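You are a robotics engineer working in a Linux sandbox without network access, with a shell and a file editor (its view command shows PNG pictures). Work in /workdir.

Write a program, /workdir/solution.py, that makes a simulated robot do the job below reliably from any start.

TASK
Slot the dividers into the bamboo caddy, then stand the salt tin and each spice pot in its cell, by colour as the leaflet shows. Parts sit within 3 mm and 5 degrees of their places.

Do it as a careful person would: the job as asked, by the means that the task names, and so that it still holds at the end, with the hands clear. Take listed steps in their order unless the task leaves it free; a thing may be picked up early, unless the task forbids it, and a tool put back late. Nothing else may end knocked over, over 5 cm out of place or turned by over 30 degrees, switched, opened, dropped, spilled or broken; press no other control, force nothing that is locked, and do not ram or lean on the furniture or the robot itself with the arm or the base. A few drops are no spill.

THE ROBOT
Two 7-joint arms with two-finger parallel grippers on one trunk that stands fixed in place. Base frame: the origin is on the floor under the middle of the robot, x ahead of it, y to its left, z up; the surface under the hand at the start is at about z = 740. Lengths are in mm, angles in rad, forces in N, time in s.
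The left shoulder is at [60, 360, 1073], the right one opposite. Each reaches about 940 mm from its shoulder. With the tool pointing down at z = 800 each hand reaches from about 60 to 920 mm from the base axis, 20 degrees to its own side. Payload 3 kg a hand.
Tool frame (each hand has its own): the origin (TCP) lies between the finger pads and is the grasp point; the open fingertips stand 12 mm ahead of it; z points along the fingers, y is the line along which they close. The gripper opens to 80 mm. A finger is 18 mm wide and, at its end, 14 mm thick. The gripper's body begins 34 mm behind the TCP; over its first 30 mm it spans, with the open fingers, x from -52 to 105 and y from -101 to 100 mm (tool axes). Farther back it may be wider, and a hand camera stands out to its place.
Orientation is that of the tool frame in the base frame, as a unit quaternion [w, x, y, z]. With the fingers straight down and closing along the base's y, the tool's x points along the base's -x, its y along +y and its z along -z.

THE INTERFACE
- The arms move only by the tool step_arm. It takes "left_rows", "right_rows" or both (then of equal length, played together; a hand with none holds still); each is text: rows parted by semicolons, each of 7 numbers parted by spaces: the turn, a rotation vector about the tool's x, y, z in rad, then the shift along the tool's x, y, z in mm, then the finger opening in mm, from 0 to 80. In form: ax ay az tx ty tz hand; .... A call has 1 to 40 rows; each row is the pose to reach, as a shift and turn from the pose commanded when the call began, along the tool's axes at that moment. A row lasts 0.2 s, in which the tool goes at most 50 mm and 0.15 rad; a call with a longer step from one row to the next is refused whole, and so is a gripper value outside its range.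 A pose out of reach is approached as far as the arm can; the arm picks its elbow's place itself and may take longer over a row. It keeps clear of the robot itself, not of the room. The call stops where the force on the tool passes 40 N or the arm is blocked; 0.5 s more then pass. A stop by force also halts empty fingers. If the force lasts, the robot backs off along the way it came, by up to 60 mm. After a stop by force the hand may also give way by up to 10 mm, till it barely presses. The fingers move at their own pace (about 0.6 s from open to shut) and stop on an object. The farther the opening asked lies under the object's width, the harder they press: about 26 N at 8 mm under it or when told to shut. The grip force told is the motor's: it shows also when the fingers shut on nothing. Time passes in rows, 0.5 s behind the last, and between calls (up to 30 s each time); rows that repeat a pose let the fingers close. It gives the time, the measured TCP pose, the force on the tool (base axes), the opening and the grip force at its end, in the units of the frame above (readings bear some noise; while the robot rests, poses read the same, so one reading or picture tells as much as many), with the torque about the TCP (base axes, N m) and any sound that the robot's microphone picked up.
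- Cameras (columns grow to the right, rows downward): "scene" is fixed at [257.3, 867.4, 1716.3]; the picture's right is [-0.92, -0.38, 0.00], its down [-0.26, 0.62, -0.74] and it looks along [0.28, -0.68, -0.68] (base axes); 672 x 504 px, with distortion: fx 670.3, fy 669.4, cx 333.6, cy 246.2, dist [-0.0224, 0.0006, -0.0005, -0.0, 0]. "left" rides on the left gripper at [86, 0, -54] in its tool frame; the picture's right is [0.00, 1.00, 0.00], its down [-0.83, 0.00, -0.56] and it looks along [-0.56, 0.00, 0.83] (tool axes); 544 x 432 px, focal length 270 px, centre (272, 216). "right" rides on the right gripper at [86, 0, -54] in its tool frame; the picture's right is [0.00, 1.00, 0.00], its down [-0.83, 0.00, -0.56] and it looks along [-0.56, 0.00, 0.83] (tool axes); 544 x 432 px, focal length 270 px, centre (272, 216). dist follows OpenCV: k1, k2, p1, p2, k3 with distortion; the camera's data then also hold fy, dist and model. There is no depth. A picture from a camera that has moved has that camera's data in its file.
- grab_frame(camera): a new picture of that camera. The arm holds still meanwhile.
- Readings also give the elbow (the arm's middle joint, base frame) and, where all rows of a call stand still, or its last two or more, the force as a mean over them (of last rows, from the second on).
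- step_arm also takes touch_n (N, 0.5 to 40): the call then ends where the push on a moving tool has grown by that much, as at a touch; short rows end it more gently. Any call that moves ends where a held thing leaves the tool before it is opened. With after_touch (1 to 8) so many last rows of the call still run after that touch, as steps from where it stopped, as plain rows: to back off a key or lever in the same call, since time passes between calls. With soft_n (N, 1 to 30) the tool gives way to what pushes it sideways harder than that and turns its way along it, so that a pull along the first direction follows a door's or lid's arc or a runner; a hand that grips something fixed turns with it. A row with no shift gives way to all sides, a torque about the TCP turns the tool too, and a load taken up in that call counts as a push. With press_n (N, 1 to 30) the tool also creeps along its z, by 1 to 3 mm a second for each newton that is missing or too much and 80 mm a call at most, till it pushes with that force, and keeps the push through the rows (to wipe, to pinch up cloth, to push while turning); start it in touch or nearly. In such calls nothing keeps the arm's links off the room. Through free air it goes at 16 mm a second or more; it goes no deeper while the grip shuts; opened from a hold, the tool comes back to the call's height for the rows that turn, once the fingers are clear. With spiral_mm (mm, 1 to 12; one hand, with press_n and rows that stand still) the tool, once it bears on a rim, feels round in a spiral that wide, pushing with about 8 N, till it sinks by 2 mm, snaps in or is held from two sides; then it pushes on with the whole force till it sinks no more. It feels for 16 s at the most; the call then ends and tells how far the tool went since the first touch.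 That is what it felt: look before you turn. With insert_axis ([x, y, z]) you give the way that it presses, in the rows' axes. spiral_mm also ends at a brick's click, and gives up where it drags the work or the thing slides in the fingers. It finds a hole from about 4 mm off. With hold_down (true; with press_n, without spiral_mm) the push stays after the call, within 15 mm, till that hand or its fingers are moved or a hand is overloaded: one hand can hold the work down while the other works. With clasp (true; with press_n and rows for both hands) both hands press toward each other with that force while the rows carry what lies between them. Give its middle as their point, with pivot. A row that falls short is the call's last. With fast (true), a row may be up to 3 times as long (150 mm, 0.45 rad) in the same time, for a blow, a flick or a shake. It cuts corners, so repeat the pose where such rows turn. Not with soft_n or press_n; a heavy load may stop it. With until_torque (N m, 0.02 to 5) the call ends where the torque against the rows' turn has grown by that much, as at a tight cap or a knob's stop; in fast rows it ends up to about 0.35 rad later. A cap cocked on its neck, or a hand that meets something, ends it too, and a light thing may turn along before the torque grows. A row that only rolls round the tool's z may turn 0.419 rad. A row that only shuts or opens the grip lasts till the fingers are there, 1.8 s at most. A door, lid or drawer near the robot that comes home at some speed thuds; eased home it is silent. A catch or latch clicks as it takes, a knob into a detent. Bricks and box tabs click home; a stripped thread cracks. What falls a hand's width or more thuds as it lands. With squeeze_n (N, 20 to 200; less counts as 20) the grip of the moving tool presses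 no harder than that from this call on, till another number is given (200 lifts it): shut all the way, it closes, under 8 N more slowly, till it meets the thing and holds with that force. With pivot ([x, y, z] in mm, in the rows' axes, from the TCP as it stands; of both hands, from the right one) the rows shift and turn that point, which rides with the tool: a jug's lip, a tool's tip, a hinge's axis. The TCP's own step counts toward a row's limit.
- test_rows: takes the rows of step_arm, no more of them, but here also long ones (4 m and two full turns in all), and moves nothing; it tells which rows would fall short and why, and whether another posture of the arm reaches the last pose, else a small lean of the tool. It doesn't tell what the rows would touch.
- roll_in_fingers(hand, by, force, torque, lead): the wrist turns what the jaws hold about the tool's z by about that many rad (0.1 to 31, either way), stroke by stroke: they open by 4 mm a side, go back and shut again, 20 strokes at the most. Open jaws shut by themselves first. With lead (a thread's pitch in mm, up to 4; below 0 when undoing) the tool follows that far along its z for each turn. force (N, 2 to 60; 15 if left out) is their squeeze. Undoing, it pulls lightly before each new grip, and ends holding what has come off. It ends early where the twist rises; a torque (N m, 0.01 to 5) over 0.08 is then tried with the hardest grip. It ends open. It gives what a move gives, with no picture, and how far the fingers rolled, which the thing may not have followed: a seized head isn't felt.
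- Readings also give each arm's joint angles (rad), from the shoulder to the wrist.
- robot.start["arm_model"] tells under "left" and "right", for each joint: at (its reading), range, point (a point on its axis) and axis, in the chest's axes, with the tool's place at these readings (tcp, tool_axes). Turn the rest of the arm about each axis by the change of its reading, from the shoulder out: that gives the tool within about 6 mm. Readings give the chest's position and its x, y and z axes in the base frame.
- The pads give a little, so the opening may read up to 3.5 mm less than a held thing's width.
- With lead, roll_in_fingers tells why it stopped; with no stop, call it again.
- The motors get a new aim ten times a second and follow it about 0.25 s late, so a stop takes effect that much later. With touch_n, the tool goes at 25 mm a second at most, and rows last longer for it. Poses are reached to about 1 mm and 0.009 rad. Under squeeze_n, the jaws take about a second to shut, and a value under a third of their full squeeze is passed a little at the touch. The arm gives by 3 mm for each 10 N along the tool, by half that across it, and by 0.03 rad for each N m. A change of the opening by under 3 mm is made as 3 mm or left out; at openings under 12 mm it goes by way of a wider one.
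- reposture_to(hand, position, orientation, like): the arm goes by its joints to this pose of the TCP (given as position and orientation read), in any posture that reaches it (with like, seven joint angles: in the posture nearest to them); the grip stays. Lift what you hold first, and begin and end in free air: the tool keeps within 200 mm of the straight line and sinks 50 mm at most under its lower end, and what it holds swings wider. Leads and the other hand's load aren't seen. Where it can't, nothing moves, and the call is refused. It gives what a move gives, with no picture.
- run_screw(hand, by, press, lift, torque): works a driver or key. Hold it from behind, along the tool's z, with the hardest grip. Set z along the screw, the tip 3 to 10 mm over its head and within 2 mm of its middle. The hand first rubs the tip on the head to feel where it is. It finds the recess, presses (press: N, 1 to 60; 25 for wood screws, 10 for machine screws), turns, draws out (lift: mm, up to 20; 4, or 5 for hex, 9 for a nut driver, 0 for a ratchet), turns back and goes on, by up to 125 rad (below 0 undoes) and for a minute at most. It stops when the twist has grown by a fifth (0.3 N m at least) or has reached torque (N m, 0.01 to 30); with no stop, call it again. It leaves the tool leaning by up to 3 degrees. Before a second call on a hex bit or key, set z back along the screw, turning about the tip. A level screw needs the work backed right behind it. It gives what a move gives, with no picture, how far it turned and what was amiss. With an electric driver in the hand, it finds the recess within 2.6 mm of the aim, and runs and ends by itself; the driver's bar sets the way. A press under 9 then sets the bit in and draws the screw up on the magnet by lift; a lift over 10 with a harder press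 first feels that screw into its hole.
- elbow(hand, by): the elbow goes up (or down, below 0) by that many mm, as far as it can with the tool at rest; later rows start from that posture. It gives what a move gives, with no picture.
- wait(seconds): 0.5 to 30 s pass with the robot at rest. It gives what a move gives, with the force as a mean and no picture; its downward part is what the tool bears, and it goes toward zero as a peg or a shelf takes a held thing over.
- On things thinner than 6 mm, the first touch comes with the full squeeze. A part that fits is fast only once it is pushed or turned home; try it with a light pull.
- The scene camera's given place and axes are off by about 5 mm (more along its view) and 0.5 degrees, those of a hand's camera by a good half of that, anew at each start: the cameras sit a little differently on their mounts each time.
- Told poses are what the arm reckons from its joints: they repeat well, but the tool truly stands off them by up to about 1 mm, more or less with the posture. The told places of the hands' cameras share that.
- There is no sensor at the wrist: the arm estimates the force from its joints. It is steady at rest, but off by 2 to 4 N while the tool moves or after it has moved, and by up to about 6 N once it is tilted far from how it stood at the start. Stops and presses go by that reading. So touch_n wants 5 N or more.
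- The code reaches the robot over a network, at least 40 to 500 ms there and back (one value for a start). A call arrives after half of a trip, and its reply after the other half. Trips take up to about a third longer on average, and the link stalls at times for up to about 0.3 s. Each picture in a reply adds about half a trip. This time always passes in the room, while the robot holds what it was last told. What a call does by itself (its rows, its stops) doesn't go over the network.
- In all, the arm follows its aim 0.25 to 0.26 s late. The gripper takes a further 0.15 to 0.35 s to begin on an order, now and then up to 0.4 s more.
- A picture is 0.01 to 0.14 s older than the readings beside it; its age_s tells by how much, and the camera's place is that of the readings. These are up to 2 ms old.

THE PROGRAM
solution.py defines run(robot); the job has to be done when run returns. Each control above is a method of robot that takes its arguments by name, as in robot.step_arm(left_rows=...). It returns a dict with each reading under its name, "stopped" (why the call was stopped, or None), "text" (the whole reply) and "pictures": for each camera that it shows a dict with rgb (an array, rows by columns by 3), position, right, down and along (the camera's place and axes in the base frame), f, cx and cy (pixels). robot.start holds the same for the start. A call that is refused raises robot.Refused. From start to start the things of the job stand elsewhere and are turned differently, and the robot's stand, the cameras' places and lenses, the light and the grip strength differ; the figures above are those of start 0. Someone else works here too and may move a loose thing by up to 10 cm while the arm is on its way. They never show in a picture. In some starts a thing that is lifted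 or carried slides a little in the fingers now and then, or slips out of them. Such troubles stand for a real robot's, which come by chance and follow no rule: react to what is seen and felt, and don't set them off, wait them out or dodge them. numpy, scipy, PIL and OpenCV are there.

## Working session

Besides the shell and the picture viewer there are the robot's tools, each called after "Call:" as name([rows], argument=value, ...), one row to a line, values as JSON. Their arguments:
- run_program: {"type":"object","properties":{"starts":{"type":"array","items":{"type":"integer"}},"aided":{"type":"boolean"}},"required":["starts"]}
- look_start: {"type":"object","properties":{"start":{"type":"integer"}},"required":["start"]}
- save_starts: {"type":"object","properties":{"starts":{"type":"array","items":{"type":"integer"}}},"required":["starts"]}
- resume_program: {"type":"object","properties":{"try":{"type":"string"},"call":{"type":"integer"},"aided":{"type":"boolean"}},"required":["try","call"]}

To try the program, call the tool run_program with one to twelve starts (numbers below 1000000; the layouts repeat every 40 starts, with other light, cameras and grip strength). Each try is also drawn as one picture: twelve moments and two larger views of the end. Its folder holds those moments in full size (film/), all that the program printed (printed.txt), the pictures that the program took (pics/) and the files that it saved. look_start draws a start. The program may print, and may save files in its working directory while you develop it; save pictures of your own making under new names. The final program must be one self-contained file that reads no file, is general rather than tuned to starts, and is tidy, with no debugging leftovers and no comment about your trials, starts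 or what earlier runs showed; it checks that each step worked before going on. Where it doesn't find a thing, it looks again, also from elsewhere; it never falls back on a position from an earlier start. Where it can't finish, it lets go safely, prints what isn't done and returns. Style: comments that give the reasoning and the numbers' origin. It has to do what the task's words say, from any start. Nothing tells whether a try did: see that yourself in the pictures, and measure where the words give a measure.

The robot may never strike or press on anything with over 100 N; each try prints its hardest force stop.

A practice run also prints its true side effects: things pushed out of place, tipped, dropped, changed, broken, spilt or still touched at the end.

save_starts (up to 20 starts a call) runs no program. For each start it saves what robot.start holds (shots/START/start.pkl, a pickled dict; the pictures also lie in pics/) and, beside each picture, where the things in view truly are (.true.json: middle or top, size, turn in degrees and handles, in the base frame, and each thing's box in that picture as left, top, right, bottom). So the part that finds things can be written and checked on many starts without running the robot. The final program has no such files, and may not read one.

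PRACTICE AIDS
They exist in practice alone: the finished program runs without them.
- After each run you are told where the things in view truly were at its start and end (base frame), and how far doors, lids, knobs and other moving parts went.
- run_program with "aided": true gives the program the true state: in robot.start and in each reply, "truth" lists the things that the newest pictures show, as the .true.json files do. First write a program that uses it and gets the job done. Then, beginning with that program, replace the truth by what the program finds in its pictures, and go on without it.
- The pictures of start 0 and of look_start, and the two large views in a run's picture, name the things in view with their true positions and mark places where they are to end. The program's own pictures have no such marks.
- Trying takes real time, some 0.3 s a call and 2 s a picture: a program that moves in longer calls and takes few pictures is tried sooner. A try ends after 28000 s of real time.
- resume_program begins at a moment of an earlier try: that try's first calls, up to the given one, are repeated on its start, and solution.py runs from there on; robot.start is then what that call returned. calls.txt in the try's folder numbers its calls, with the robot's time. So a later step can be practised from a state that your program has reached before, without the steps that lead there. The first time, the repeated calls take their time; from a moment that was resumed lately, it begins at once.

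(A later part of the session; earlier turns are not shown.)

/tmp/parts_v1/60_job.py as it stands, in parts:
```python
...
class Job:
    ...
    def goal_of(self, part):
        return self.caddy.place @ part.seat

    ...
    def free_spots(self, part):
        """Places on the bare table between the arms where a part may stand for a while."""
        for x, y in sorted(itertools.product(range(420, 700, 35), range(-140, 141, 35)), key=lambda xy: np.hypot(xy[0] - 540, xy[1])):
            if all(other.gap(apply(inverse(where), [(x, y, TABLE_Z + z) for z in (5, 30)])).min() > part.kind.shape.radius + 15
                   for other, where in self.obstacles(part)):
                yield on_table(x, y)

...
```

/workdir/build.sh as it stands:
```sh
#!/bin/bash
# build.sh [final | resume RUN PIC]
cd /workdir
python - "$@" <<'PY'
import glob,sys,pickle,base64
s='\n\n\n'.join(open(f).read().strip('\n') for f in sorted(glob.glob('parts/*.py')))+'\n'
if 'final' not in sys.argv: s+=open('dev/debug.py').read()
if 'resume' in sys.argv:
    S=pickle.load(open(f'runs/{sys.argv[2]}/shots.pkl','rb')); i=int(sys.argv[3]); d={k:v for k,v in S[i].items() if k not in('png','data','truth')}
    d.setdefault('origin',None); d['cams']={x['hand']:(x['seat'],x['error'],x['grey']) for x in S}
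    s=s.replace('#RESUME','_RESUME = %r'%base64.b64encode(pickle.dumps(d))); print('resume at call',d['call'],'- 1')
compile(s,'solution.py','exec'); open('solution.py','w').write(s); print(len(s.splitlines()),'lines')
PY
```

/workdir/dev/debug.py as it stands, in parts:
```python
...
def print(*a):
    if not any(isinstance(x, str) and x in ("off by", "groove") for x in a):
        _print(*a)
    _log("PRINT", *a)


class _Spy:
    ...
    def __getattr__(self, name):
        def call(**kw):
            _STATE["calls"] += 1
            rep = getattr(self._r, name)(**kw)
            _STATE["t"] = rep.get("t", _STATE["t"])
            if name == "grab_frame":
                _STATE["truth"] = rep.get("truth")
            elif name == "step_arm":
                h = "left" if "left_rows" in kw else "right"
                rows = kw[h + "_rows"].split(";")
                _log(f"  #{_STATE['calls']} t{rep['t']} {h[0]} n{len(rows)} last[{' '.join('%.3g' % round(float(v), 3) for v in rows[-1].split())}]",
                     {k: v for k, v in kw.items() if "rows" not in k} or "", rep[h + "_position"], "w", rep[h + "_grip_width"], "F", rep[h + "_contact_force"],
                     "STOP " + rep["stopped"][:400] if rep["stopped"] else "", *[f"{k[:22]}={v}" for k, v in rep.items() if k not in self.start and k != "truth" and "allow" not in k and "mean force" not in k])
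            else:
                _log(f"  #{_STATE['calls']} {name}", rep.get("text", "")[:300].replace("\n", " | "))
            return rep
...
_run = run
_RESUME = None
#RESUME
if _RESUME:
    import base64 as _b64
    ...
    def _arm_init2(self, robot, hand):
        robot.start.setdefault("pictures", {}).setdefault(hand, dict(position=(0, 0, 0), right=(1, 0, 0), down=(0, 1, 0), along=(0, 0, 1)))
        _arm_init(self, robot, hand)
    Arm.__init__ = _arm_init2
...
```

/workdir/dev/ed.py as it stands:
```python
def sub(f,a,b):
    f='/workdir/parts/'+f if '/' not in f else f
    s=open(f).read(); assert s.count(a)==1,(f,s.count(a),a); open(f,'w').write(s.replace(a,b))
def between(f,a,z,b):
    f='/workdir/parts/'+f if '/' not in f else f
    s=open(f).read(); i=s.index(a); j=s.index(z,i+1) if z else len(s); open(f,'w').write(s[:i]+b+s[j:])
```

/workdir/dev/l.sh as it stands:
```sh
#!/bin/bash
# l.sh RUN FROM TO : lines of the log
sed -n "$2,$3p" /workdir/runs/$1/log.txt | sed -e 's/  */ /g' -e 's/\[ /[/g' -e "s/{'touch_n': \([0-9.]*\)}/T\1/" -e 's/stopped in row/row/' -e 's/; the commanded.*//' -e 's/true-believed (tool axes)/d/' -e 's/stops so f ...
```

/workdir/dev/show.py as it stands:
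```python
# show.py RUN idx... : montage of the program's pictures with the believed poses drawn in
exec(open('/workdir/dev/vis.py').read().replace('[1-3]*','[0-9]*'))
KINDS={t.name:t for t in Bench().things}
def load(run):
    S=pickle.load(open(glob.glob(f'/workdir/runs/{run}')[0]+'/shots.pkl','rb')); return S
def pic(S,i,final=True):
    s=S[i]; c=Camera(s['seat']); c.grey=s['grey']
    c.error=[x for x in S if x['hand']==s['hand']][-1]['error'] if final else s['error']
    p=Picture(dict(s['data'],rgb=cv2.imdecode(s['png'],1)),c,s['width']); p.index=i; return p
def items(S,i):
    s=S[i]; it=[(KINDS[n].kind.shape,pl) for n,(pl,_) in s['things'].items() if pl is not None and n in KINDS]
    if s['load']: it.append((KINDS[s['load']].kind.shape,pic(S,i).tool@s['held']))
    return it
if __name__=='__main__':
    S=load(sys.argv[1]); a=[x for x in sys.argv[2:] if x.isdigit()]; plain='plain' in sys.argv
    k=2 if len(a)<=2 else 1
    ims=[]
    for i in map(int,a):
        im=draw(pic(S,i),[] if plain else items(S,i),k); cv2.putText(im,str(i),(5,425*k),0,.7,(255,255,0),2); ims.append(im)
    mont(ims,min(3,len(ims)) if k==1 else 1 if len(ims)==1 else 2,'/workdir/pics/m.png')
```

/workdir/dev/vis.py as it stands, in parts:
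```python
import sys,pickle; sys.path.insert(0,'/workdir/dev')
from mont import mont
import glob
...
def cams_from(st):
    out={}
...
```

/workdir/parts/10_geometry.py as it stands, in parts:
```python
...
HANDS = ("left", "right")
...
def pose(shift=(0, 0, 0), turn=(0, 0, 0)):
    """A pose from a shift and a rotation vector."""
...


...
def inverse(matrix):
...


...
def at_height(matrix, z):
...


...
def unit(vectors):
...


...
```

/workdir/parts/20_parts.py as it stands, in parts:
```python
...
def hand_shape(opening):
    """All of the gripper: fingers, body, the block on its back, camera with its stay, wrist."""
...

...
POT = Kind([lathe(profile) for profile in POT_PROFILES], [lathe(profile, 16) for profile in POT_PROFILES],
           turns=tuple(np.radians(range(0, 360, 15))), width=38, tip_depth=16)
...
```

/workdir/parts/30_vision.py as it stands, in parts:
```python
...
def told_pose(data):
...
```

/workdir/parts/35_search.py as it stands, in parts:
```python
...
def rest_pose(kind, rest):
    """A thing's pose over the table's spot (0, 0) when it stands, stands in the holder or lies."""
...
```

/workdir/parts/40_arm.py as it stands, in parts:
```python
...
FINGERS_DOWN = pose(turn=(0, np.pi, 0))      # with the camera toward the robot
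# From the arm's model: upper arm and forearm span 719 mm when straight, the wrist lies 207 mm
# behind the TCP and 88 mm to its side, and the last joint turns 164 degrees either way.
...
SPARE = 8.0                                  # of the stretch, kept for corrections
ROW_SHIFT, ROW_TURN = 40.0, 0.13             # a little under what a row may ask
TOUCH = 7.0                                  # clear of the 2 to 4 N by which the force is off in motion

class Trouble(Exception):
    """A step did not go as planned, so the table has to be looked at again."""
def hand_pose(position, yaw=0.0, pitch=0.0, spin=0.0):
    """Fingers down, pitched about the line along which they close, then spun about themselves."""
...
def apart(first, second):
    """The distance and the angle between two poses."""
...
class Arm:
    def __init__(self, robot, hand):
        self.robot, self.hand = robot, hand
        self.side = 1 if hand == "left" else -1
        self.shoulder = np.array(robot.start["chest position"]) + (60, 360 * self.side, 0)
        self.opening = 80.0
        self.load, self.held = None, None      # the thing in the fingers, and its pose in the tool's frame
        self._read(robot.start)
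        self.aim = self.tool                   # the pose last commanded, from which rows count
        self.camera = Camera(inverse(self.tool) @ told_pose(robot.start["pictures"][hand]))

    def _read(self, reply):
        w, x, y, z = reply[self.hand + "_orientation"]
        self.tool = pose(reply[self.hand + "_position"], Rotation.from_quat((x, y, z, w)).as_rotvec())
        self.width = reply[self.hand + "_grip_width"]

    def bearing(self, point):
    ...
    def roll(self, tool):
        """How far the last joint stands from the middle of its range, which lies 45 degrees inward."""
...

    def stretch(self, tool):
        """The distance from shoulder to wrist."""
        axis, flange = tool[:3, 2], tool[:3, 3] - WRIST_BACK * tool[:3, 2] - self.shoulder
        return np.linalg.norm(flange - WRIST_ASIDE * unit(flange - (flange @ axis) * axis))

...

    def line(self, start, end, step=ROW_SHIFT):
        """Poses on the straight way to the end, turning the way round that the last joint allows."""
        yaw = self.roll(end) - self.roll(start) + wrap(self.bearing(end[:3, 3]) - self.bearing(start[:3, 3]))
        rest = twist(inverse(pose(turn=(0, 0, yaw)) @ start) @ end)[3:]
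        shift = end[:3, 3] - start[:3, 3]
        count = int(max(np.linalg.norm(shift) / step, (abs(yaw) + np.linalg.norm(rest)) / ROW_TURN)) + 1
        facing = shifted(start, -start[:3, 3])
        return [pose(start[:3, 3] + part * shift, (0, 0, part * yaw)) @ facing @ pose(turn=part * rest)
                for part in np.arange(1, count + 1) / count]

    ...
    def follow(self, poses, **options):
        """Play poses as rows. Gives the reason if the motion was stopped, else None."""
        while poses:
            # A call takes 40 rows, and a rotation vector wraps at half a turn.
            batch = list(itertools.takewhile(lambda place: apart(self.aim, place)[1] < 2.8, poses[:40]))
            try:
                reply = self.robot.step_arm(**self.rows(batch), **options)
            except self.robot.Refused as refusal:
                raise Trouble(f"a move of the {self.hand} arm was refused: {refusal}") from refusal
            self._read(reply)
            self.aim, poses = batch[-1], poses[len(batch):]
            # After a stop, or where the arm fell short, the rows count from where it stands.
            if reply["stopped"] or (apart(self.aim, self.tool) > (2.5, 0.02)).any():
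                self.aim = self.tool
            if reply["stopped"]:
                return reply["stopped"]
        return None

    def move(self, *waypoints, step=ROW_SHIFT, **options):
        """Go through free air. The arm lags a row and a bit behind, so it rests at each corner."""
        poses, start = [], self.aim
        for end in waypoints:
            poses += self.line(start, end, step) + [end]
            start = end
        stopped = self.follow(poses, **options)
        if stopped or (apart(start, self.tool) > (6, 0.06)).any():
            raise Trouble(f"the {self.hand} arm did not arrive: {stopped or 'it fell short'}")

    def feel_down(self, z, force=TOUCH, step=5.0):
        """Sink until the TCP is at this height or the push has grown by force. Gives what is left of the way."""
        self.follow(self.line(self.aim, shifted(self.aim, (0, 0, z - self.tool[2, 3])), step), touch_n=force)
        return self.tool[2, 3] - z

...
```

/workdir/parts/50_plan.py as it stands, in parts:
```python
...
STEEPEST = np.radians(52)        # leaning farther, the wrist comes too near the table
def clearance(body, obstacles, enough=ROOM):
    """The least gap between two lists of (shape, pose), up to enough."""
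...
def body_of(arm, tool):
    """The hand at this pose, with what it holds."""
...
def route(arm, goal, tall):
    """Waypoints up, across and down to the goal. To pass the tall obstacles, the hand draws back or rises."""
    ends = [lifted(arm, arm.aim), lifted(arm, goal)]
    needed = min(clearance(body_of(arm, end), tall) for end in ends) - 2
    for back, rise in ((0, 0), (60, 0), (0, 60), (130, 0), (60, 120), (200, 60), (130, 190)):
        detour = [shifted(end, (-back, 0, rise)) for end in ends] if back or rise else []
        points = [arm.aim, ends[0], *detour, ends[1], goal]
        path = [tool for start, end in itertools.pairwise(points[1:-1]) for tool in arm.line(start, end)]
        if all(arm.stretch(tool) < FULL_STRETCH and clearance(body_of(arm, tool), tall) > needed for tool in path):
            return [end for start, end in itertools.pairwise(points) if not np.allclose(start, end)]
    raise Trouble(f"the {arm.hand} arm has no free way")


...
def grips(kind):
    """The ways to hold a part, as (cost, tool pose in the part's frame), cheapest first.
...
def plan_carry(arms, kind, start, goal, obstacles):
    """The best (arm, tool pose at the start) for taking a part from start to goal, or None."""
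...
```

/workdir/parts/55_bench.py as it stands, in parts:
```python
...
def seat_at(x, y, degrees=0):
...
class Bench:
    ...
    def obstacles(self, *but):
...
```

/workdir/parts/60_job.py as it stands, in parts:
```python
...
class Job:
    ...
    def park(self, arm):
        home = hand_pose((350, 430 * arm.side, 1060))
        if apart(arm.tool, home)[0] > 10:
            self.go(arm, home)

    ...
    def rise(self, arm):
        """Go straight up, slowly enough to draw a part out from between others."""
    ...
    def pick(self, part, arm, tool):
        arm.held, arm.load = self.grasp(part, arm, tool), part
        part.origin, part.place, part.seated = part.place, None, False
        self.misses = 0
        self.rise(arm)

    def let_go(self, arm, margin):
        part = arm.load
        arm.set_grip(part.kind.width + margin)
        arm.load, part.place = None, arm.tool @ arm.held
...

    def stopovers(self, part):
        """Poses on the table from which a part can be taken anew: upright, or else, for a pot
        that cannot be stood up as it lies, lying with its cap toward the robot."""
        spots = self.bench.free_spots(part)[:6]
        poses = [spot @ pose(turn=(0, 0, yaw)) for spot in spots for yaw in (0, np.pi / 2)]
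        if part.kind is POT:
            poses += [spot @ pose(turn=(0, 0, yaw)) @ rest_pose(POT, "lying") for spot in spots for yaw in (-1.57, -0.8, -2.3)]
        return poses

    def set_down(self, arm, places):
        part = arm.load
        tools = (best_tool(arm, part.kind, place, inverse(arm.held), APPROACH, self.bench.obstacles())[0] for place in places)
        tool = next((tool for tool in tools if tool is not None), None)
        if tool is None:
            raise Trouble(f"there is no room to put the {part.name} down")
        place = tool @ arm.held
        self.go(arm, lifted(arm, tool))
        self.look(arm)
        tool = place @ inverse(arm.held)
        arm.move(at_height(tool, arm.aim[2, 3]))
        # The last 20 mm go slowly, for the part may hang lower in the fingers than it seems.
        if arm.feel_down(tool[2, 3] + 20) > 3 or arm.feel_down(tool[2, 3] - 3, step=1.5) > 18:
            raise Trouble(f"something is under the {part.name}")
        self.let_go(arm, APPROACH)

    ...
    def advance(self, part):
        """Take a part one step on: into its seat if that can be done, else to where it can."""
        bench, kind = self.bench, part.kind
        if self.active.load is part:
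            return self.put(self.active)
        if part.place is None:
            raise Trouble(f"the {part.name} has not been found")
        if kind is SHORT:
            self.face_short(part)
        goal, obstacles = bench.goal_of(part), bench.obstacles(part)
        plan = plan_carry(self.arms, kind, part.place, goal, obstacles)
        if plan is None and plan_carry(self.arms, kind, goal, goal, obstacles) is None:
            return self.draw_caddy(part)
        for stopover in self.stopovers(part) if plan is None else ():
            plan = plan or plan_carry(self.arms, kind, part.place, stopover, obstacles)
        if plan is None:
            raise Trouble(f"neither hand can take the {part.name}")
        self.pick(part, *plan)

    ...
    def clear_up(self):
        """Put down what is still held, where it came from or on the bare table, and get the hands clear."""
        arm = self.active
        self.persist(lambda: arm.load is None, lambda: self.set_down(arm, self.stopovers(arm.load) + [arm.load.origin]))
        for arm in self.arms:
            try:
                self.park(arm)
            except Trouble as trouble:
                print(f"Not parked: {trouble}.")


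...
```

View /workdir/runs/015_start15/film.png

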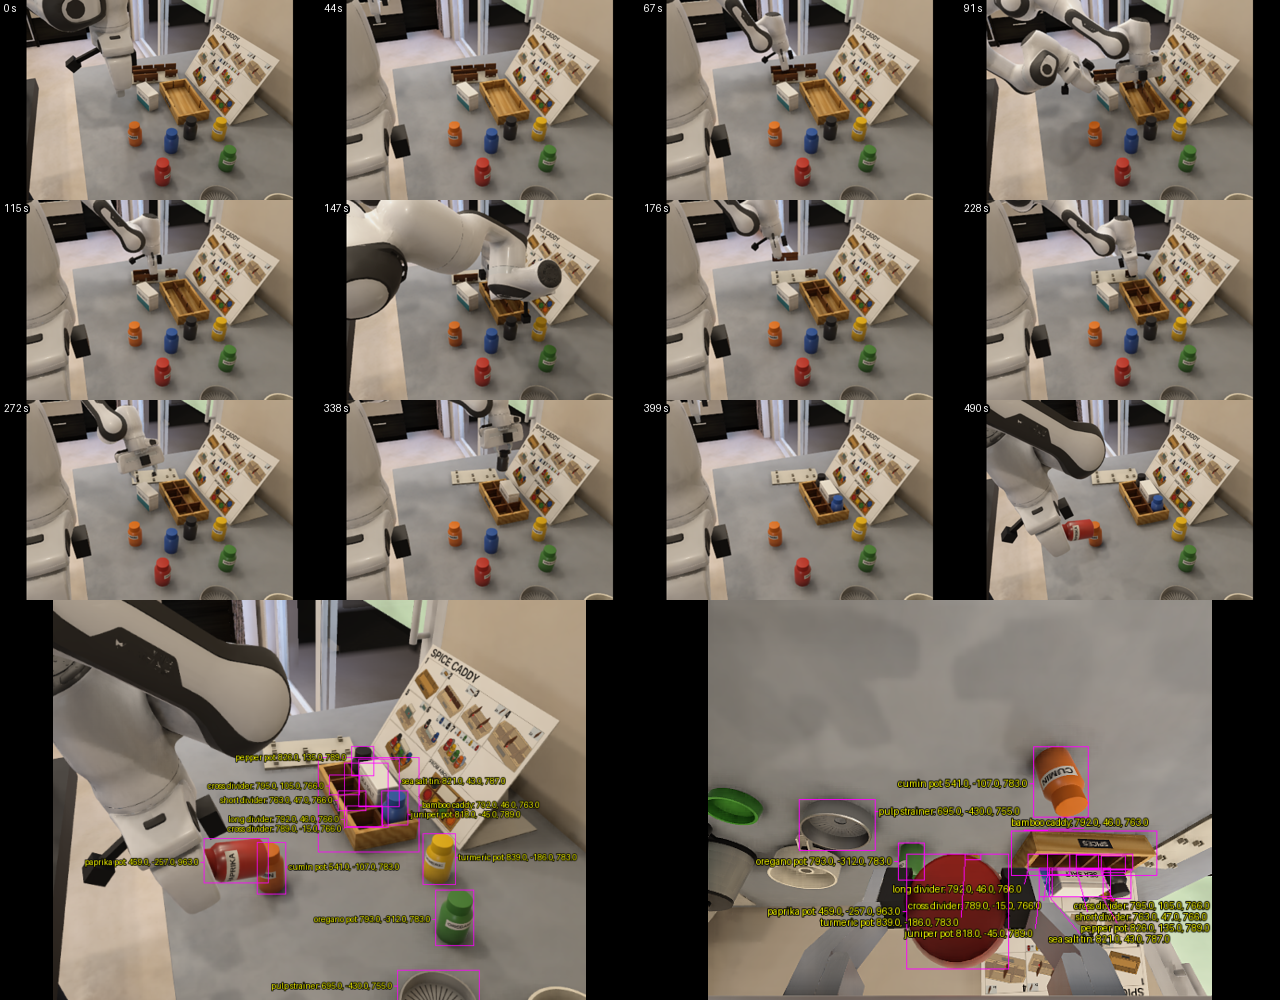

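```bash
cd /workdir && grep -h "out of reac" runs/015_start15/log.txt | sed -e 's/.*out of reac=//' | cut -c1-330 | sed -n '1p;2p;12p;16p'; python - <<'EOF'
import pickle,numpy as np
s=pickle.load(open('shots/15/start.pkl','rb'))
for h in ('left','right'):
    m=s['arm_model'][h]
    print(h,{k:v for k,v in m.items() if k!='joints'})
    for j in m['joints']: print('  ',j)
print(s['right_joint angles'],s['right_position'],s['chest position'])
EOF
grep -h "out of reac\|fell short\|blocked" runs/01[0-3]*/log.txt | cut -c1-200 | head
```

```text
row 1 (row 1: joint 1, 6 at its end (1 is at the shoulder); short by 33.0 mm and 0.07 rad) stops so far=1
row 1 (row 1: joint 1, 6 at its end (1 is at the shoulder); short by 30.0 mm and 0.07 rad) stops so far=1
row 1 (row 1: joint 1, 6 at its end (1 is at the shoulder); short by 37.0 mm and 0.087 rad) stops so far=1
left {'at': [0.07767, -0.05568, 0.12514, 2.16613, 0.0082, 1.03009, 0.19722], 'range': [[-2.86234, 2.86234], [-1.72788, 1.72788], [-2.86234, 2.86234], [0.10472, 3.03687], [-2.86234, 2.86234], [-0.57596, 3.12414], [-3.64774, 2.07694]], 'point': [[60.0, 360.0, 0.0], [60.0, 360.0, 0.0], [42.5, 361.4, 315.5], [123.1, 344.7, 320.1], [487.5, 270.8, 193.3], [487.5, 270.8, 193.3], [573.8, 253.4, 86.4]], 'axis': [[0.0, 0.0, -1.0], [0.0776, 0.997, 0.0], [0.0555, -0.0043, -0.9985], [0.2014, 0.9795, 0.007], [-0.8408, 0.1692, 0.5143], [0.1972, 0.9804, -0.0001], [-0.0006, 0.0002, 1.0]], 'slides': [False, False, False, False, False, False, False], 'tcp': [573.9, 253.4, -13.6], 'tool_axes': [[-1.0, 0.0014, -0.0006], [0.0014, 1.0, -0.0002], [0.0006, -0.0002, -1.0]]}
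  #38 t86.4 l n3 last[0 0 -0 -0.323 0.001 12.8 0] {'touch_n': 7.0} [677.5, 134.5, 832.5] w 6.0 F [-0.9, 2.3, -0.4]  left hand out of reach, approached as far as the arm can=row 1 (row 1: the arm would
  #42 t81.9 l n4 last[0 -0 -0 -0.194 0.008 6.61 0] {'touch_n': 7.0} [665.6, 86.8, 819.5] w 5.9 F [0.5, 0.4, -0.3]  left hand out of reach, approached as far as the arm can=row 3 (row 3: the arm would 
  #48 t88.7 l n6 last[-0 0 -0 -0.328 0.04 11 0] {'touch_n': 7.0} [665.6, 86.8, 819.6] w 5.9 F [0.5, 0.5, -0.3]  left hand out of reach, approached as far as the arm can=row 2 (row 2: the arm would mee
  #65 t112.0 l n4 last[0 0 -0 -0.238 0.009 7.94 0] {'touch_n': 7.0} [665.0, 87.2, 822.5] w 5.9 F [0.6, 0.9, -0.2]  left hand out of reach, approached as far as the arm can=row 2 (row 2: the arm would 
  #67 t114.2 l n7 last[0 -0 0 -0.34 -0.045 13.4 0] {'touch_n': 7.0} [665.1, 85.9, 822.3] w 5.9 F [0.9, -0.2, -0.8]  left hand out of reach, approached as far as the arm can=row 2 (row 2: the arm would
  #85 t138.5 l n4 last[-0 0 -0 -0.167 0.007 6.03 0] {'touch_n': 7.0} [665.3, 86.6, 818.6] w 5.9 F [0.5, 1.0, -1.0]  left hand out of reach, approached as far as the arm can=row 4 (row 4: the arm would
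  #91 t145.3 l n5 last[-0 -0 0 -0.3 0.021 9.63 0] {'touch_n': 7.0} [665.9, 85.7, 818.5] w 5.9 F [0.6, 0.0, -1.0]  left hand out of reach, approached as far as the arm can=row 2 (row 2: the arm would m
  #109 t169.8 l n4 last[-0 0 0 -0.201 0.007 6.86 0] {'touch_n': 7.0} [665.3, 87.1, 818.0] w 5.9 F [0.3, -0.4, 0.1]  left hand out of reach, approached as far as the arm can=row 4 (row 4: the arm would
  #115 t176.5 l n5 last[-0 0 0 -0.217 0.023 9.56 0] {'touch_n': 7.0} [665.3, 87.1, 818.1] w 5.9 F [0.3, -0.3, 0.0]  left hand out of reach, approached as far as the arm can=row 2 (row 2: the arm would
  #132 t199.5 l n4 last[0 -0 0 -0.205 0.008 6.4 0] {'touch_n': 7.0} [664.9, 86.6, 820.7] w 5.9 F [0.2, -0.3, 0.6]  left hand out of reach, approached as far as the arm can=row 2 (row 2: the arm would Traceback (most recent call last):
  File "<stdin>", line 6, in <module>
KeyError: 'joints'
```

```bash
cd /workdir && cat > /tmp/edit3.py <<'EOF'
exec(open('/workdir/dev/ed.py').read())
f='40_arm.py'
between(f,'''# From the arm's model''','''SPARE =''','''# From the arm's model: upper arm and forearm are 327 and 392 mm long, the forearm's own axis
# dips 12 degrees more than its line, and the wrist lies 207 mm behind the TCP and 88 mm to its side.
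UPPER_ARM, FOREARM, FOREARM_DIP, WRIST_BACK, WRIST_ASIDE = 327.0, 392.0, np.radians(12), 207.0, 88.0
FULL_STRETCH = UPPER_ARM + FOREARM
ROLL_RANGE, BEND_RANGE = 2.86, 0.576         # of the last joint either way, and of the wrist backward
''')
between(f,'    def stretch(self, tool):','    def line(','''    def wrist(self, tool):
        """Where the wrist lies, from the shoulder, with the elbow up."""
        axis = tool[:3, 2]
        flange = tool[:3, 3] - WRIST_BACK * axis - self.shoulder
        outward = unit(flange * (1, 1, 0))
        return flange - WRIST_ASIDE * unit(outward - (outward @ axis) * axis)

    def stretch(self, tool):
        return np.linalg.norm(self.wrist(tool))

    def bend(self, tool):
        """How far the wrist bends backward, as it does when the hand leans out close to the trunk."""
        wrist, length = self.wrist(tool), min(self.stretch(tool), FULL_STRETCH)
        dip = FOREARM_DIP - np.arcsin(unit(wrist)[2]) + np.arccos((FOREARM ** 2 + length ** 2 - UPPER_ARM ** 2) / (2 * FOREARM * length))
        return dip - np.arctan2(-tool[2, 2], tool[:3, 2] @ unit(wrist * (1, 1, 0)))

    def reaches(self, tool, spare=SPARE):
        return (240 < self.stretch(tool) < FULL_STRETCH - spare
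                and abs(self.roll(tool)) < ROLL_RANGE - 0.2 and self.bend(tool) < BEND_RANGE - 0.1)

''')
d='/workdir/dev/debug.py'
sub(d,'''rep[h + "_contact_force"],''','''rep[h + "_contact_force"], "q[" + " ".join("%.1f" % q for q in rep[h + "_joint angles"]) + "]",''')
EOF
python /tmp/edit3.py; cat > dev/t13.py <<'EOF'
exec(open('/workdir/dev/show.py').read().split("if __name__")[0])
class R: pass
r=R(); r.start=pickle.load(open('/workdir/shots/38/start.pkl','rb')); A={h:Arm(r,h) for h in HANDS}
print([(round(A[h].bend(A[h].tool),2), r.start[h+'_joint angles'][5]) for h in HANDS])
for run in sorted(glob.glob('runs/01[1235]*')):
    S=load(run[5:]); out=set()
    for s in S:
        t=told_pose(s['data'])@inverse(s['seat']); a=A[s['hand']]
        if a.bend(t)>0.25: out.add(f"{s['hand'][0]}{a.bend(t):.2f}/{a.stretch(t):.0f}")
    print(run[5:],sorted(out))
EOF
python dev/t13.py
```

```text
[(np.float64(-0.96), 0.96), (np.float64(-0.91), 0.906)]
011_start1 []
011_start2 []
011_start3 []
011_start32 []
011_start5 []
011_start8 []
012_start3 []
012_start32 ['r0.27/458']
012_start5 ['r0.33/426']
012_start8 []
013_start0 ['r0.42/363']
013_start15 []
013_start32 ['r0.28/457']
013_start38 []
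015_start15 ['r0.55/314']
```

```bash
cd /workdir && cat > dev/t9.py <<'EOF'
exec(open('/workdir/dev/show.py').read().split("if __name__")[0])
np.set_printoptions(precision=2,suppress=True)
class R: pass
r=R(); r.start=pickle.load(open('/workdir/shots/15/start.pkl','rb'))
job=Job(r); S=load('015_start15'); b=job.bench; A={a.hand:a for a in job.arms}
for i in (4,5,6,9,18):
    s=S[i]; t=told_pose(s['data'])@inverse(s['seat']); a=A[s['hand']]
    print(i,t[:3,3],t[:3,2],'bend',a.bend(t),'stretch',a.stretch(t),'roll',a.roll(t))
for t in b.things: t.place,t.seated=S[4]['things'][t.name]
b.bare=S[4]['bare']
p=[t for t in b.parts if t.name=='red pot'][0]; p.seat=seat_at(-90,-30)
ob=b.obstacles(p)
for arm in job.arms:
  for cost,g in grips(POT):
    tl=[p.place@pose(turn=(0,0,t))@g for t in POT.turns]
    ok=[t for t in tl if abs(t[2,1])<.13 and -t[2,2]>np.cos(STEEPEST)]
    for t in ok: print(arm.hand,round(cost,1),t[:3,2],f'bend {arm.bend(t):.2f} str {arm.stretch(t):.0f} roll {arm.roll(t):.2f}',round(clearance([(hand_shape(62),t)],ob)),round(clearance([(hand_shape(62),t)],[(POT.hull,p.place)]),1))
EOF
python dev/t9.py
```

```text
4 [ 494.07 -347.3   876.26] [ 0.41  0.28 -0.87] bend 0.2027961355006851 stretch 274.256679651944 roll -0.2201718006098341
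5 [ 494.76 -346.13  764.5 ] [ 0.42  0.27 -0.87] bend 0.5481144996415388 stretch 313.6626152340713 roll -0.24919842812966042
6 [ 486.83 -124.61  889.88] [ 0.47  0.15 -0.87] bend 0.22944956474645917 stretch 313.41351362053433 roll -1.0651198121877474
9 [ 486.5  -122.27  891.19] [ 0.47  0.15 -0.87] bend 0.21798508224599744 stretch 314.46097663531333 roll -1.0790099427826494
18 [ 484.49 -109.83  896.88] [ 0.46  0.17 -0.87] bend 0.19468380360311177 stretch 318.15734052722706 roll -1.118068474562457
left 7.0 [ 0.63  0.43 -0.64] bend -1.44 str 783 roll -0.74 10 9.2
left 7.0 [ 0.63  0.43 -0.64] bend -1.44 str 783 roll 2.40 -24 9.2
left 9.5 [ 0.53  0.36 -0.77] bend -1.36 str 772 roll -0.74 10 8.8
left 9.5 [ 0.53  0.36 -0.77] bend -1.36 str 772 roll 2.40 -6 8.8
left 12.3 [ 0.41  0.28 -0.87] bend -1.30 str 763 roll -0.74 10 9.2
left 12.3 [ 0.41  0.28 -0.87] bend -1.30 str 763 roll 2.40 10 9.2
left 15.2 [ 0.28  0.19 -0.94] bend -1.26 str 756 roll -0.74 10 9.4
left 15.2 [ 0.28  0.19 -0.94] bend -1.26 str 756 roll 2.40 10 9.4
left 18.4 [ 0.14  0.1  -0.98] bend -1.24 str 751 roll -0.74 11 9.2
left 18.4 [ 0.14  0.1  -0.98] bend -1.24 str 751 roll 2.40 11 9.2
left 21.7 [ 0.  0. -1.] bend -1.23 str 748 roll -0.74 13 8.8
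left 21.7 [ 0.  0. -1.] bend -1.23 str 748 roll 2.40 13 8.8
right 7.0 [ 0.63  0.43 -0.64] bend 1.03 str 315 roll 2.92 10 9.2
right 7.0 [ 0.63  0.43 -0.64] bend 1.03 str 315 roll -0.22 -24 9.2
right 9.5 [ 0.53  0.36 -0.77] bend 0.78 str 311 roll 2.92 10 8.8
right 9.5 [ 0.53  0.36 -0.77] bend 0.78 str 311 roll -0.22 -6 8.8
right 12.3 [ 0.41  0.28 -0.87] bend 0.54 str 313 roll 2.92 10 9.2
right 12.3 [ 0.41  0.28 -0.87] bend 0.54 str 313 roll -0.22 10 9.2
right 15.2 [ 0.28  0.19 -0.94] bend 0.29 str 322 roll 2.92 10 9.4
right 15.2 [ 0.28  0.19 -0.94] bend 0.29 str 322 roll -0.22 10 9.4
right 18.4 [ 0.14  0.1  -0.98] bend 0.05 str 339 roll 2.92 11 9.2
right 18.4 [ 0.14  0.1  -0.98] bend 0.05 str 339 roll -0.22 11 9.2
right 21.7 [ 0.  0. -1.] bend -0.19 str 363 roll 2.92 13 8.8
right 21.7 [ 0.  0. -1.] bend -0.19 str 363 roll -0.22 13 8.8
```

```bash
cd /workdir && cat > /tmp/edit4.py <<'EOF'
exec(open('/workdir/dev/ed.py').read())
f='40_arm.py'
sub(f,'''        self._read(robot.start)
''','''        self._read(robot.start)
        self.ranges = np.array(robot.start["arm_model"][hand]["range"])
        self.easy_posture = robot.start["arm_model"][hand]["at"]       # elbow up, fingers down
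''')
sub(f,'''        self.width = reply[self.hand + "_grip_width"]
''','''        self.width, self.joints = reply[self.hand + "_grip_width"], np.array(reply[self.hand + "_joint angles"])
''')
sub(f,'self.bend(tool) < BEND_RANGE - 0.1)','self.bend(tool) < BEND_RANGE - 0.2)')
sub(f,'''    def feel_down(''','''    def unwind(self):
        """Where a joint has run to its end, as the arm swung its elbow round, take up an easy posture again."""
        if np.abs(self.ranges - self.joints[:, None]).min() > 0.1:
            return
        x, y, _ = self.tool[:3, 3]
        goal = hand_pose((np.clip(x, 450, 600), y, HIGH_Z), self.bearing((x, y)))
        self.follow(self.line(self.aim, at_height(self.aim, HIGH_Z)))       # as far as it can, for the tool may sink on its way
        try:
            self._read(self.robot.reposture_to(hand=self.hand, position=goal[:3, 3].tolist(), like=self.easy_posture,
                                               orientation=np.roll(Rotation.from_matrix(goal[:3, :3]).as_quat(), 1).tolist()))
        except self.robot.Refused as refusal:
            raise Trouble(f"the {self.hand} arm cannot unwind: {refusal}") from refusal
        self.aim = self.tool

    def feel_down(''')
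sub(f,'''TOUCH = 7.0 ''','''HIGH_Z = 1060.0                              # about where the hands start, clear of everything
TOUCH = 7.0 ''')
sub('50_plan.py','if all(arm.stretch(tool) < FULL_STRETCH and clearance(body_of(arm, tool), tall) > needed for tool in path):',
 'if all(arm.stretch(tool) < FULL_STRETCH and arm.bend(tool) < BEND_RANGE - 0.1\n               and clearance(body_of(arm, tool), tall) > needed for tool in path):')
f='60_job.py'
sub(f,'430 * arm.side, 1060','430 * arm.side, HIGH_Z')
sub(f,'''        self.rise(arm)
        if arm.load is None:
            arm.opening = 80.0''','''        self.rise(arm)
        for each in self.arms:
            each.unwind()
        if arm.load is None:
            arm.opening = 80.0''')
between(f,'    def stopovers(','    def set_down(','''    def stopovers(self, part):
        """Poses on the table from which a part gets on: upright ones from which a hand can take
        it to its seat, and then, for a pot, lying ones from which it can be stood up."""
        spots, obstacles = self.bench.free_spots(part)[:8], self.bench.obstacles(part)
        upright = None
        for spot, yaw in itertools.product(spots, (0,) if part.kind is POT else (0, np.pi / 2)):
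            place = spot @ pose(turn=(0, 0, yaw))
            if plan_carry(self.arms, part.kind, place, self.bench.goal_of(part), obstacles):
                upright = place if upright is None else upright
                yield place
        for spot, yaw in itertools.product(spots if part.kind is POT and upright is not None else (), np.radians((90, 45, 135, 0, 180))):
            place = spot @ pose(turn=(0, 0, yaw)) @ rest_pose(POT, "lying")       # at 90 degrees its cap points ahead
            if plan_carry(self.arms, POT, place, upright, obstacles):
                yield place

''')
sub(f,'''        for stopover in self.stopovers(part) if plan is None else ():
            plan = plan or plan_carry(self.arms, kind, part.place, stopover, obstacles)
''','''        plans = (plan_carry(self.arms, kind, part.place, stopover, obstacles) for stopover in self.stopovers(part))
        plan = plan or next(filter(None, plans), None)
''')
sub(f,'self.stopovers(arm.load) + [arm.load.origin]','[*self.bench.free_spots(arm.load), arm.load.origin]')
sub('/workdir/dev/debug.py','''        _arm_init(self, robot, hand)''','''        robot.start.setdefault("arm_model", _MODEL)
        _arm_init(self, robot, hand)''')
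import pickle
m=pickle.load(open('/workdir/shots/15/start.pkl','rb'))['arm_model']
sub('/workdir/dev/debug.py','_RESUME = None\n','_RESUME = None\n_MODEL = %r\n'%{h:{k:m[h][k] for k in('at','range')} for h in m})
print(m['right']['range'],m['right']['at'])
EOF
python /tmp/edit4.py; grep -n "" runs/015_start15/calls.txt | sed -n '245,247p;266,270p' | cut -c1-80;  ./build.sh resume 015_start15 6
```

```text
[[-2.86234, 2.86234], [-1.72788, 1.72788], [-2.86234, 2.86234], [0.10472, 3.03687], [-2.86234, 2.86234], [-0.57596, 3.12414], [-3.64774, 2.07694]] [0.22881, -0.25168, 0.14888, 2.36649, 0.04311, 1.02398, 0.35046]
245:245 418.1 s grab_frame
246:246 419.2 s step_arm
247:247 419.3 s grab_frame
266:266 458.8 s step_arm
267:267 460.0 s step_arm
268:268 460.1 s grab_frame
269:269 461.1 s step_arm
270:270 462.1 s step_arm
resume at call 23 - 1
1751 lines
```

Call:
resume_program(try="015_start15", call=268, aided=true)

```text
start 15: the program ran to its end; ended at 647 s after 111 calls; force stops 0; side effects: none; picture: runs/016_start15/film.png
truly, at the start (base frame, mm): bamboo caddy middle [794.0, 46.0, 763.0], turned -93.0 degrees; long divider middle [761.0, 345.0, 768.0], turned -11.0 degrees; cross divider middle [703.0, 311.0, 768.0], turned -11.0 degrees; cross divider middle [695.0, 267.0, 768.0], turned -11.0 degrees; short divider middle [830.0, 264.0, 768.0], turned -11.0 degrees; paprika pot middle [579.0, -290.0, 783.0], turned 49.0 degrees; turmeric pot middle [839.0, -186.0, 783.0], turned -68.0 degrees; oregano pot middle [793.0, -312.0, 783.0], turned -13.0 degrees; cumin pot middle [541.0, -107.0, 783.0], turned -49.0 degrees; pepper pot middle [741.0, -146.0, 783.0], turned 126.0 degrees; juniper pot middle [651.0, -181.0, 783.0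], turned 144.0 degrees; sea salt tin middle [650.0, 96.0, 781.0], turned 103.0 degrees; divider holder middle [752.0, 301.0, 749.0], turned -101.0 degrees; pulp strainer middle [695.0, -430.0, 755.0], turned -90.0 degrees
truly, at the end (base frame, mm): 
Trying again: a move of the right arm was refused: row 1 steps farther than a row can; nothing moved.
Trying again: the red pot has not been found.
Trying again: the red pot has not been found.
Trying again: the red pot has not been found.
Trying again: the red pot has not been found.
Trying again: the red pot has not been found.
Trying again: the red pot has not been found.
Trying again: the red pot has not been found.
Not done. Not in the caddy: red pot, yellow pot, green pot, orange pot
[111 calls, 42 pictures, robot 646.5 s, real 332 s]
```

```bash
cd /workdir && W=260 dev/l.sh 016_start15 1 50 | grep -v -e "fit pot [ygo]" -e "fit leaflet"
```

```text
PUT right
 #1 t462.2 l n3 last[-0.002 -0.004 0.002 -0.931 1.01 57.3 79.8] [349.9, 430.2, 1060.1] w 79.8 F [1.3, -0.3, 0.3] q[-0.5 -0.8 0.3 2.8 0.2 1.2 -0.4] 
SET_DOWN right 
 #2 t465.3 r n22 last[-1.38 0.057 -2.43 -84.2 101 55.7 0] [518.4, -74.5, 886.4] w 0.0 F [-0.1, -0.6, 0.6] q[2.7 -0.9 -2.0 1.9 2.5 -0.6 -3.6] right hand out of reac=row 10 (row 10: joint 6, 7 at its end (1 is at the shoulder); short by 6.0 mm and 0.122 rad)
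PRINT Trying again: a move of the right arm was refused: row 1 steps farther than a row can; nothing moved.
RECOVER
 #4 t466.4 r n2 last[0 0 0 -0 -0 0 0] [518.3, -74.8, 886.3] w 0.0 F [0.0, -0.4, 0.6] q[2.7 -0.9 -2.0 1.9 2.5 -0.6 -3.6] 
 #5 t467.2 r n5 last[0 0 0 -86 3.13 -151 0] [516.6, -74.4, 897.5] w 0.0 F [-0.7, -0.3, -0.2] q[2.7 -0.8 -2.0 1.9 2.5 -0.6 -3.6] right hand out of reac=row 1 (row 1: joint 6, 7 at its end (1 is at the shoulder); short by 24.0 mm and 0.017 rad)
 #6 reposture_to t: 472.9 | left_position: [349.8, 430.3, 1060.1] | left_orientation: [-0.002, -0.001, 1.0, -0.001] | left_contact_force: [-0.6, -2.2, -0.2] | left_ft_torque: [0.38, -0.19, 0.14] | left_grip_width: 79.8 | left_grasp_force: 0.0 | left_joint angl
LOOK_AGAIN 
 #7 t474.3 r n4 last[0 -0 0.349 45 17.4 52 80] [470.7, -84.1, 1008.4] w 79.5 F [0.2, -0.8, 1.0] q[0.7 -0.1 -0.1 2.3 -0.0 0.9 0.4] 
 #8 PIC 0 right 
 #9 t477.9 r n14 last[-0 0 -1.57 -47.2 -48.4 0 80] [527.4, -121.5, 1008.1] w 79.5 F [0.0, -0.1, -0.1] q[0.6 0.0 -0.1 2.2 0.0 0.9 -1.3] 
 #10 PIC 1 right 
 fit caddy wood pics[0, 1] S0.89 n979 moved [2.29 3.32 -0.37] [0.02 0.03 -0.57] 
 search pot red pics[0, 1] 0.6s L0.52 S0.36 n67 lean 90 at [393.86 -167.79 764.99] 56
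 #11 t482.8 r n15 last[0 0 1.78 265 238 -51.9 80] [348.6, -429.9, 1059.7] w 79.5 F [-0.3, -0.1, 0.0] q[-0.0 -0.8 -0.2 2.8 -0.2 1.2 -0.1] 
OVERVIEW left
 #12 t485.2 l n9 last[0 0 0 -250 -190 -10 79.8] [599.8, 239.3, 1070.0] w 79.8 F [-0.9, 0.9, 0.8] q[-0.5 0.0 0.7 2.0 -0.0 1.1 0.2] 
 #13 PIC 2 left 
 #14 t487.4 l n7 last[0 0 0 200 0 0 79.8] [400.1, 240.1, 1070.6] w 79.8 F [0.1, 0.9, 0.9] q[-0.3 -0.7 0.6 2.6 0.4 1.2 0.0] 
 #15 PIC 3 left 
 #16 t489.4 l n6 last[0 0 0 50 190 10 79.8] [349.5, 430.0, 1059.9] w 79.8 F [-0.8, -0.5, -0.2] q[-0.5 -0.8 0.2 2.8 0.2 1.2 -0.4] 
OVERVIEW right
 #17 t491.9 r n9 last[0 0 0 -250 190 -10 80] [599.2, -239.8, 1069.6] w 79.5 F [-0.7, -0.3, 0.8] q[0.2 0.0 0.0 2.1 -0.0 1.1 0.2] 
 #18 PIC 4 right 
 #19 t494.1 r n7 last[0 0 0 200 0 0 80] [399.5, -240.2, 1069.7] w 79.5 F [-0.8, 0.1, 0.1] q[0.3 -0.6 0.0 2.6 0.0 1.1 0.3] 
 #20 PIC 5 right 
 fit caddy wood pics[0, 1, 2, 3, 4, 5] S0.90 n3048 moved [-0.16 -0.27 -0.49] [-0. -0.04 0.14] 
 search pot red pics[0, 1, 2, 3, 4, 5] 1.4s L0.68 S0.36 n94 lean 0 at [438.86 -184.05 739.97] -1
PRINT Trying again: the red pot has not been found.
RECOVER
 #21 t498.3 r n2 last[0 0 0 0 0 0 80] [399.7, -240.1, 1069.7] w 79.5 F [-0.8, 0.0, -0.1] q[0.3 -0.6 0.0 2.6 0.0 1.1 0.3] 
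LOOK_AGAIN 
 #22 t499.5 r n3 last[0 0 0.009 48.1 0.915 61.9 80] [351.1, -238.7, 1007.8] w 79.5 F [0.9, -0.2, 0.4] q[0.3 -0.7 0.1 2.9 0.1 0.9 0.4] 
 #23 PIC 6 right 
 #24 t503.1 r n14 last[-0 0 -1.57 -47.2 -48.4 0 80] [398.2, -288.2, 1007.5] w 79.5 F [-0.8, 0.7, 0.1] q[0.5 -0.6 -0.3 2.8 -0.2 0.9 -1.2] 
 #25 PIC 7 right 
 fit caddy wood pics[6, 7] S0.90 n523 moved [1.08 1.9 0.02] [-0.01 -0.01 -0.16] 
```

View /workdir/runs/016_start15/film.png

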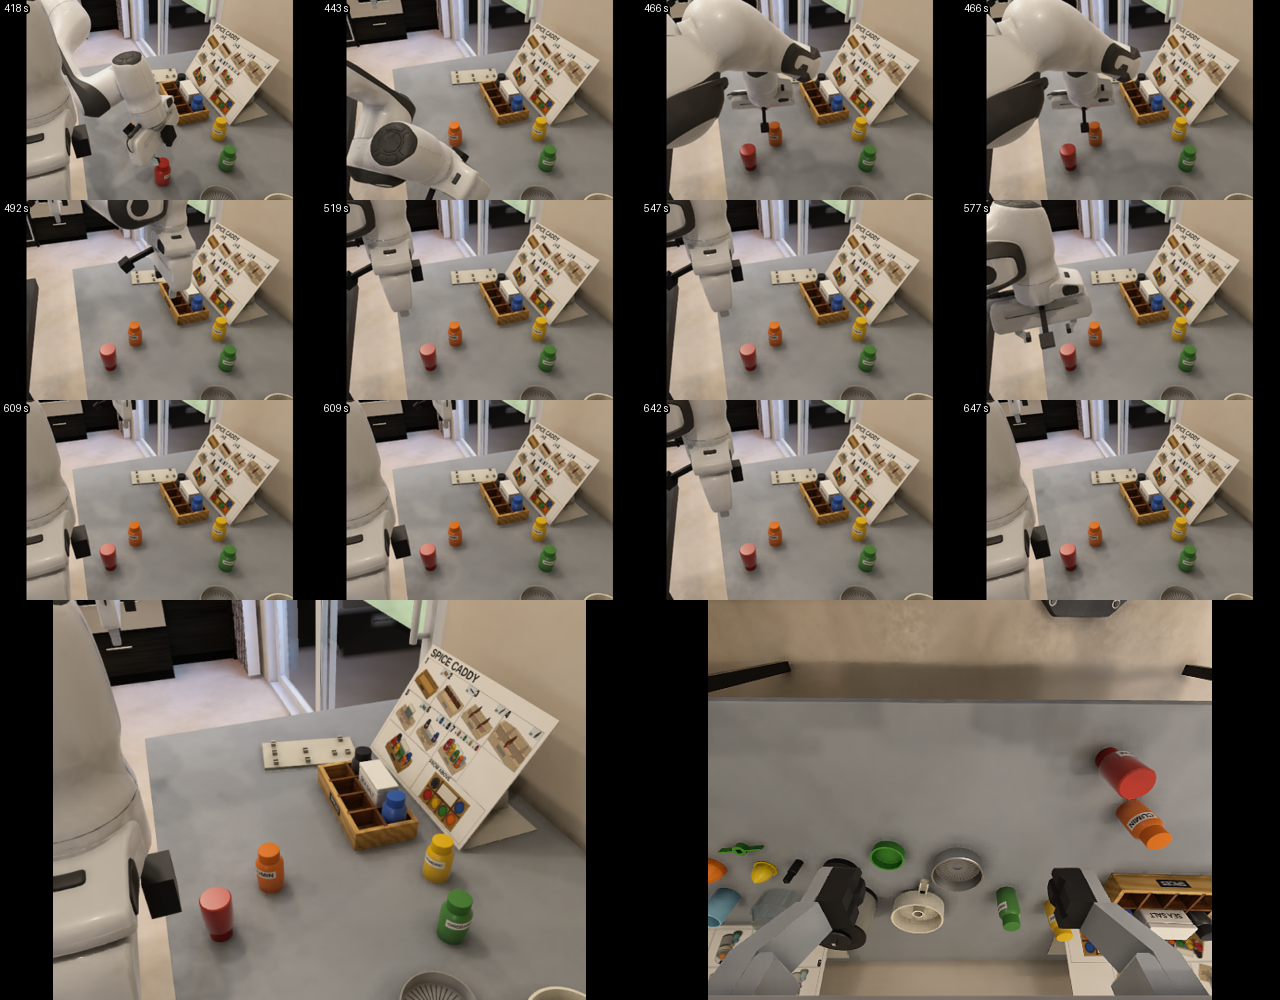

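```bash
cd /workdir && cat > /tmp/edit5.py <<'EOF'
exec(open('/workdir/dev/ed.py').read())
f='40_arm.py'
sub(f,'''            if reply["stopped"] or (apart(self.aim, self.tool) > (2.5, 0.02)).any():
                self.aim = self.tool
            if reply["stopped"]:
                return reply["stopped"]
        return None''','''            short = apart(self.aim, self.tool)
            if reply["stopped"] or (short > (2.5, 0.02)).any():
                self.aim = self.tool
            if reply["stopped"] or (short > (6, 0.06)).any():
                return reply["stopped"] or "it fell short"
        return None''')
sub(f,'''        if stopped or (apart(start, self.tool) > (6, 0.06)).any():
            raise Trouble(f"the {self.hand} arm did not arrive: {stopped or 'it fell short'}")''','''        if stopped:
            raise Trouble(f"the {self.hand} arm did not arrive: {stopped}")''')
sub(f,'Gives the reason if the motion was stopped, else None.','Gives the reason if the last one was not reached, else None.')
sub('60_job.py','''        self.rise(arm)
        for each in self.arms:
            each.unwind()
''','''        for each in self.arms:
            each.unwind()
        self.rise(arm)
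''')
EOF
python /tmp/edit5.py; ./build.sh resume 013_start15 82
```

```text
resume at call 245 - 1
1752 lines
```

Call:
resume_program(try="013_start15", call=245, aided=true)

```text
start 15: the program ran to its end; ended at 553 s after 66 calls; force stops 0; side effects: none; picture: runs/017_start15/film.png
truly, at the start (base frame, mm): bamboo caddy middle [794.0, 46.0, 763.0], turned -93.0 degrees; long divider middle [761.0, 345.0, 768.0], turned -11.0 degrees; cross divider middle [703.0, 311.0, 768.0], turned -11.0 degrees; cross divider middle [695.0, 267.0, 768.0], turned -11.0 degrees; short divider middle [830.0, 264.0, 768.0], turned -11.0 degrees; paprika pot middle [579.0, -290.0, 783.0], turned 49.0 degrees; turmeric pot middle [839.0, -186.0, 783.0], turned -68.0 degrees; oregano pot middle [793.0, -312.0, 783.0], turned -13.0 degrees; cumin pot middle [541.0, -107.0, 783.0], turned -49.0 degrees; pepper pot middle [741.0, -146.0, 783.0], turned 126.0 degrees; juniper pot middle [651.0, -181.0, 783.0], turned 144.0 degrees; sea salt tin middle [650.0, 96.0, 781.0], turned 103.0 degrees; divider holder middle [752.0, 301.0, 749.0], turned -101.0 degrees; pulp strainer middle [695.0, -430.0, 755.0], turned -90.0 degrees
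truly, at the end (base frame, mm): bamboo caddy middle [792.0, 46.0, 763.0], turned -93.0 degrees; long divider middle [792.0, 46.0, 766.0], turned -93.0 degrees; cross divider middle [795.0, 105.0, 766.0], turned 177.0 degrees; cross divider middle [789.0, -15.0, 766.0], turned -3.0 degrees; short divider middle [763.0, 47.0, 766.0], turned -3.0 degrees; paprika pot middle [767.0, 137.0, 789.0], turned 66.0 degrees; turmeric pot middle [852.0, -131.0, 765.0], turned 127.0 degrees; oregano pot middle [793.0, -312.0, 783.0], turned -13.0 degrees; cumin pot middle [541.0, -107.0, 783.0], turned -49.0 degrees; pepper pot middle [826.0, 135.0, 789.0], turned 88.0 degrees; juniper pot middle [818.0, -45.0, 789.0], turned 153.0 degrees; sea salt tin middle [821.0, 43.0, 787.0], turned 87.0 degrees
Trying again: the right arm did not arrive: stopped in row 6 (right hand): the held thing left the tool; the commanded pose is now the measured one.
Trying again: neither hand can take the yellow pot.
Trying again: neither hand can take the yellow pot.
Trying again: neither hand can take the yellow pot.
Trying again: neither hand can take the yellow pot.
Trying again: neither hand can take the yellow pot.
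Trying again: neither hand can take the yellow pot.
Trying again: neither hand can take the yellow pot.
Not done. Not in the caddy: yellow pot, green pot, orange pot
[66 calls, 21 pictures, robot 553.1 s, real 267 s]
```

```bash
cd /workdir && grep -e search -e "PIC " runs/017_start15/log.txt | cut -c1-140 | sed -n 6,14p; python dev/show.py 017_start15 7 8 9; sed -i "s/015_start15/017_start15/; s/for i in (4,5,6,9,18)/for i in ()/; s/S\[4\]/S[-1]/g; s/'red pot'/'yellow pot'/" dev/t9.py; python dev/t9.py | grep right
```

```text
  #25 PIC 5 right 
  #28 PIC 6 right 
  #33 PIC 7 right 
  #35 PIC 8 right 
     search pot yellow pics[7, 8] 0.4s L0.79 S0.99 n191 lean 90 at [ 817.44 -157.02  764.94] 126
  #38 PIC 9 right 
  #40 PIC 10 right 
  #43 PIC 11 right 
  #45 PIC 12 right 
right 7.0 [-0.62 -0.45 -0.64] bend -2.10 str 965 roll -0.46 -56 9.2
right 7.0 [-0.62 -0.45 -0.64] bend -2.10 str 965 roll 2.69 -56 9.2
right 9.5 [-0.52 -0.38 -0.76] bend -1.94 str 928 roll -0.46 -35 8.8
right 9.5 [-0.52 -0.38 -0.76] bend -1.94 str 928 roll 2.69 -39 8.8
right 12.3 [-0.41 -0.29 -0.86] bend -1.77 str 890 roll -0.45 -24 9.2
right 12.3 [-0.41 -0.29 -0.86] bend -1.77 str 890 roll 2.69 -42 9.2
right 15.2 [-0.28 -0.2  -0.94] bend -1.60 str 852 roll -0.45 -14 9.4
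right 15.2 [-0.28 -0.2  -0.94] bend -1.60 str 852 roll 2.69 -45 9.4
right 18.4 [-0.14 -0.1  -0.98] bend -1.42 str 814 roll -0.45 -21 9.2
right 18.4 [-0.14 -0.1  -0.98] bend -1.42 str 814 roll 2.69 -32 9.2
right 21.7 [-0. -0. -1.] bend -1.23 str 779 roll -0.45 -27 8.8
right 21.7 [-0. -0. -1.] bend -1.23 str 779 roll 2.69 -27 8.8
```

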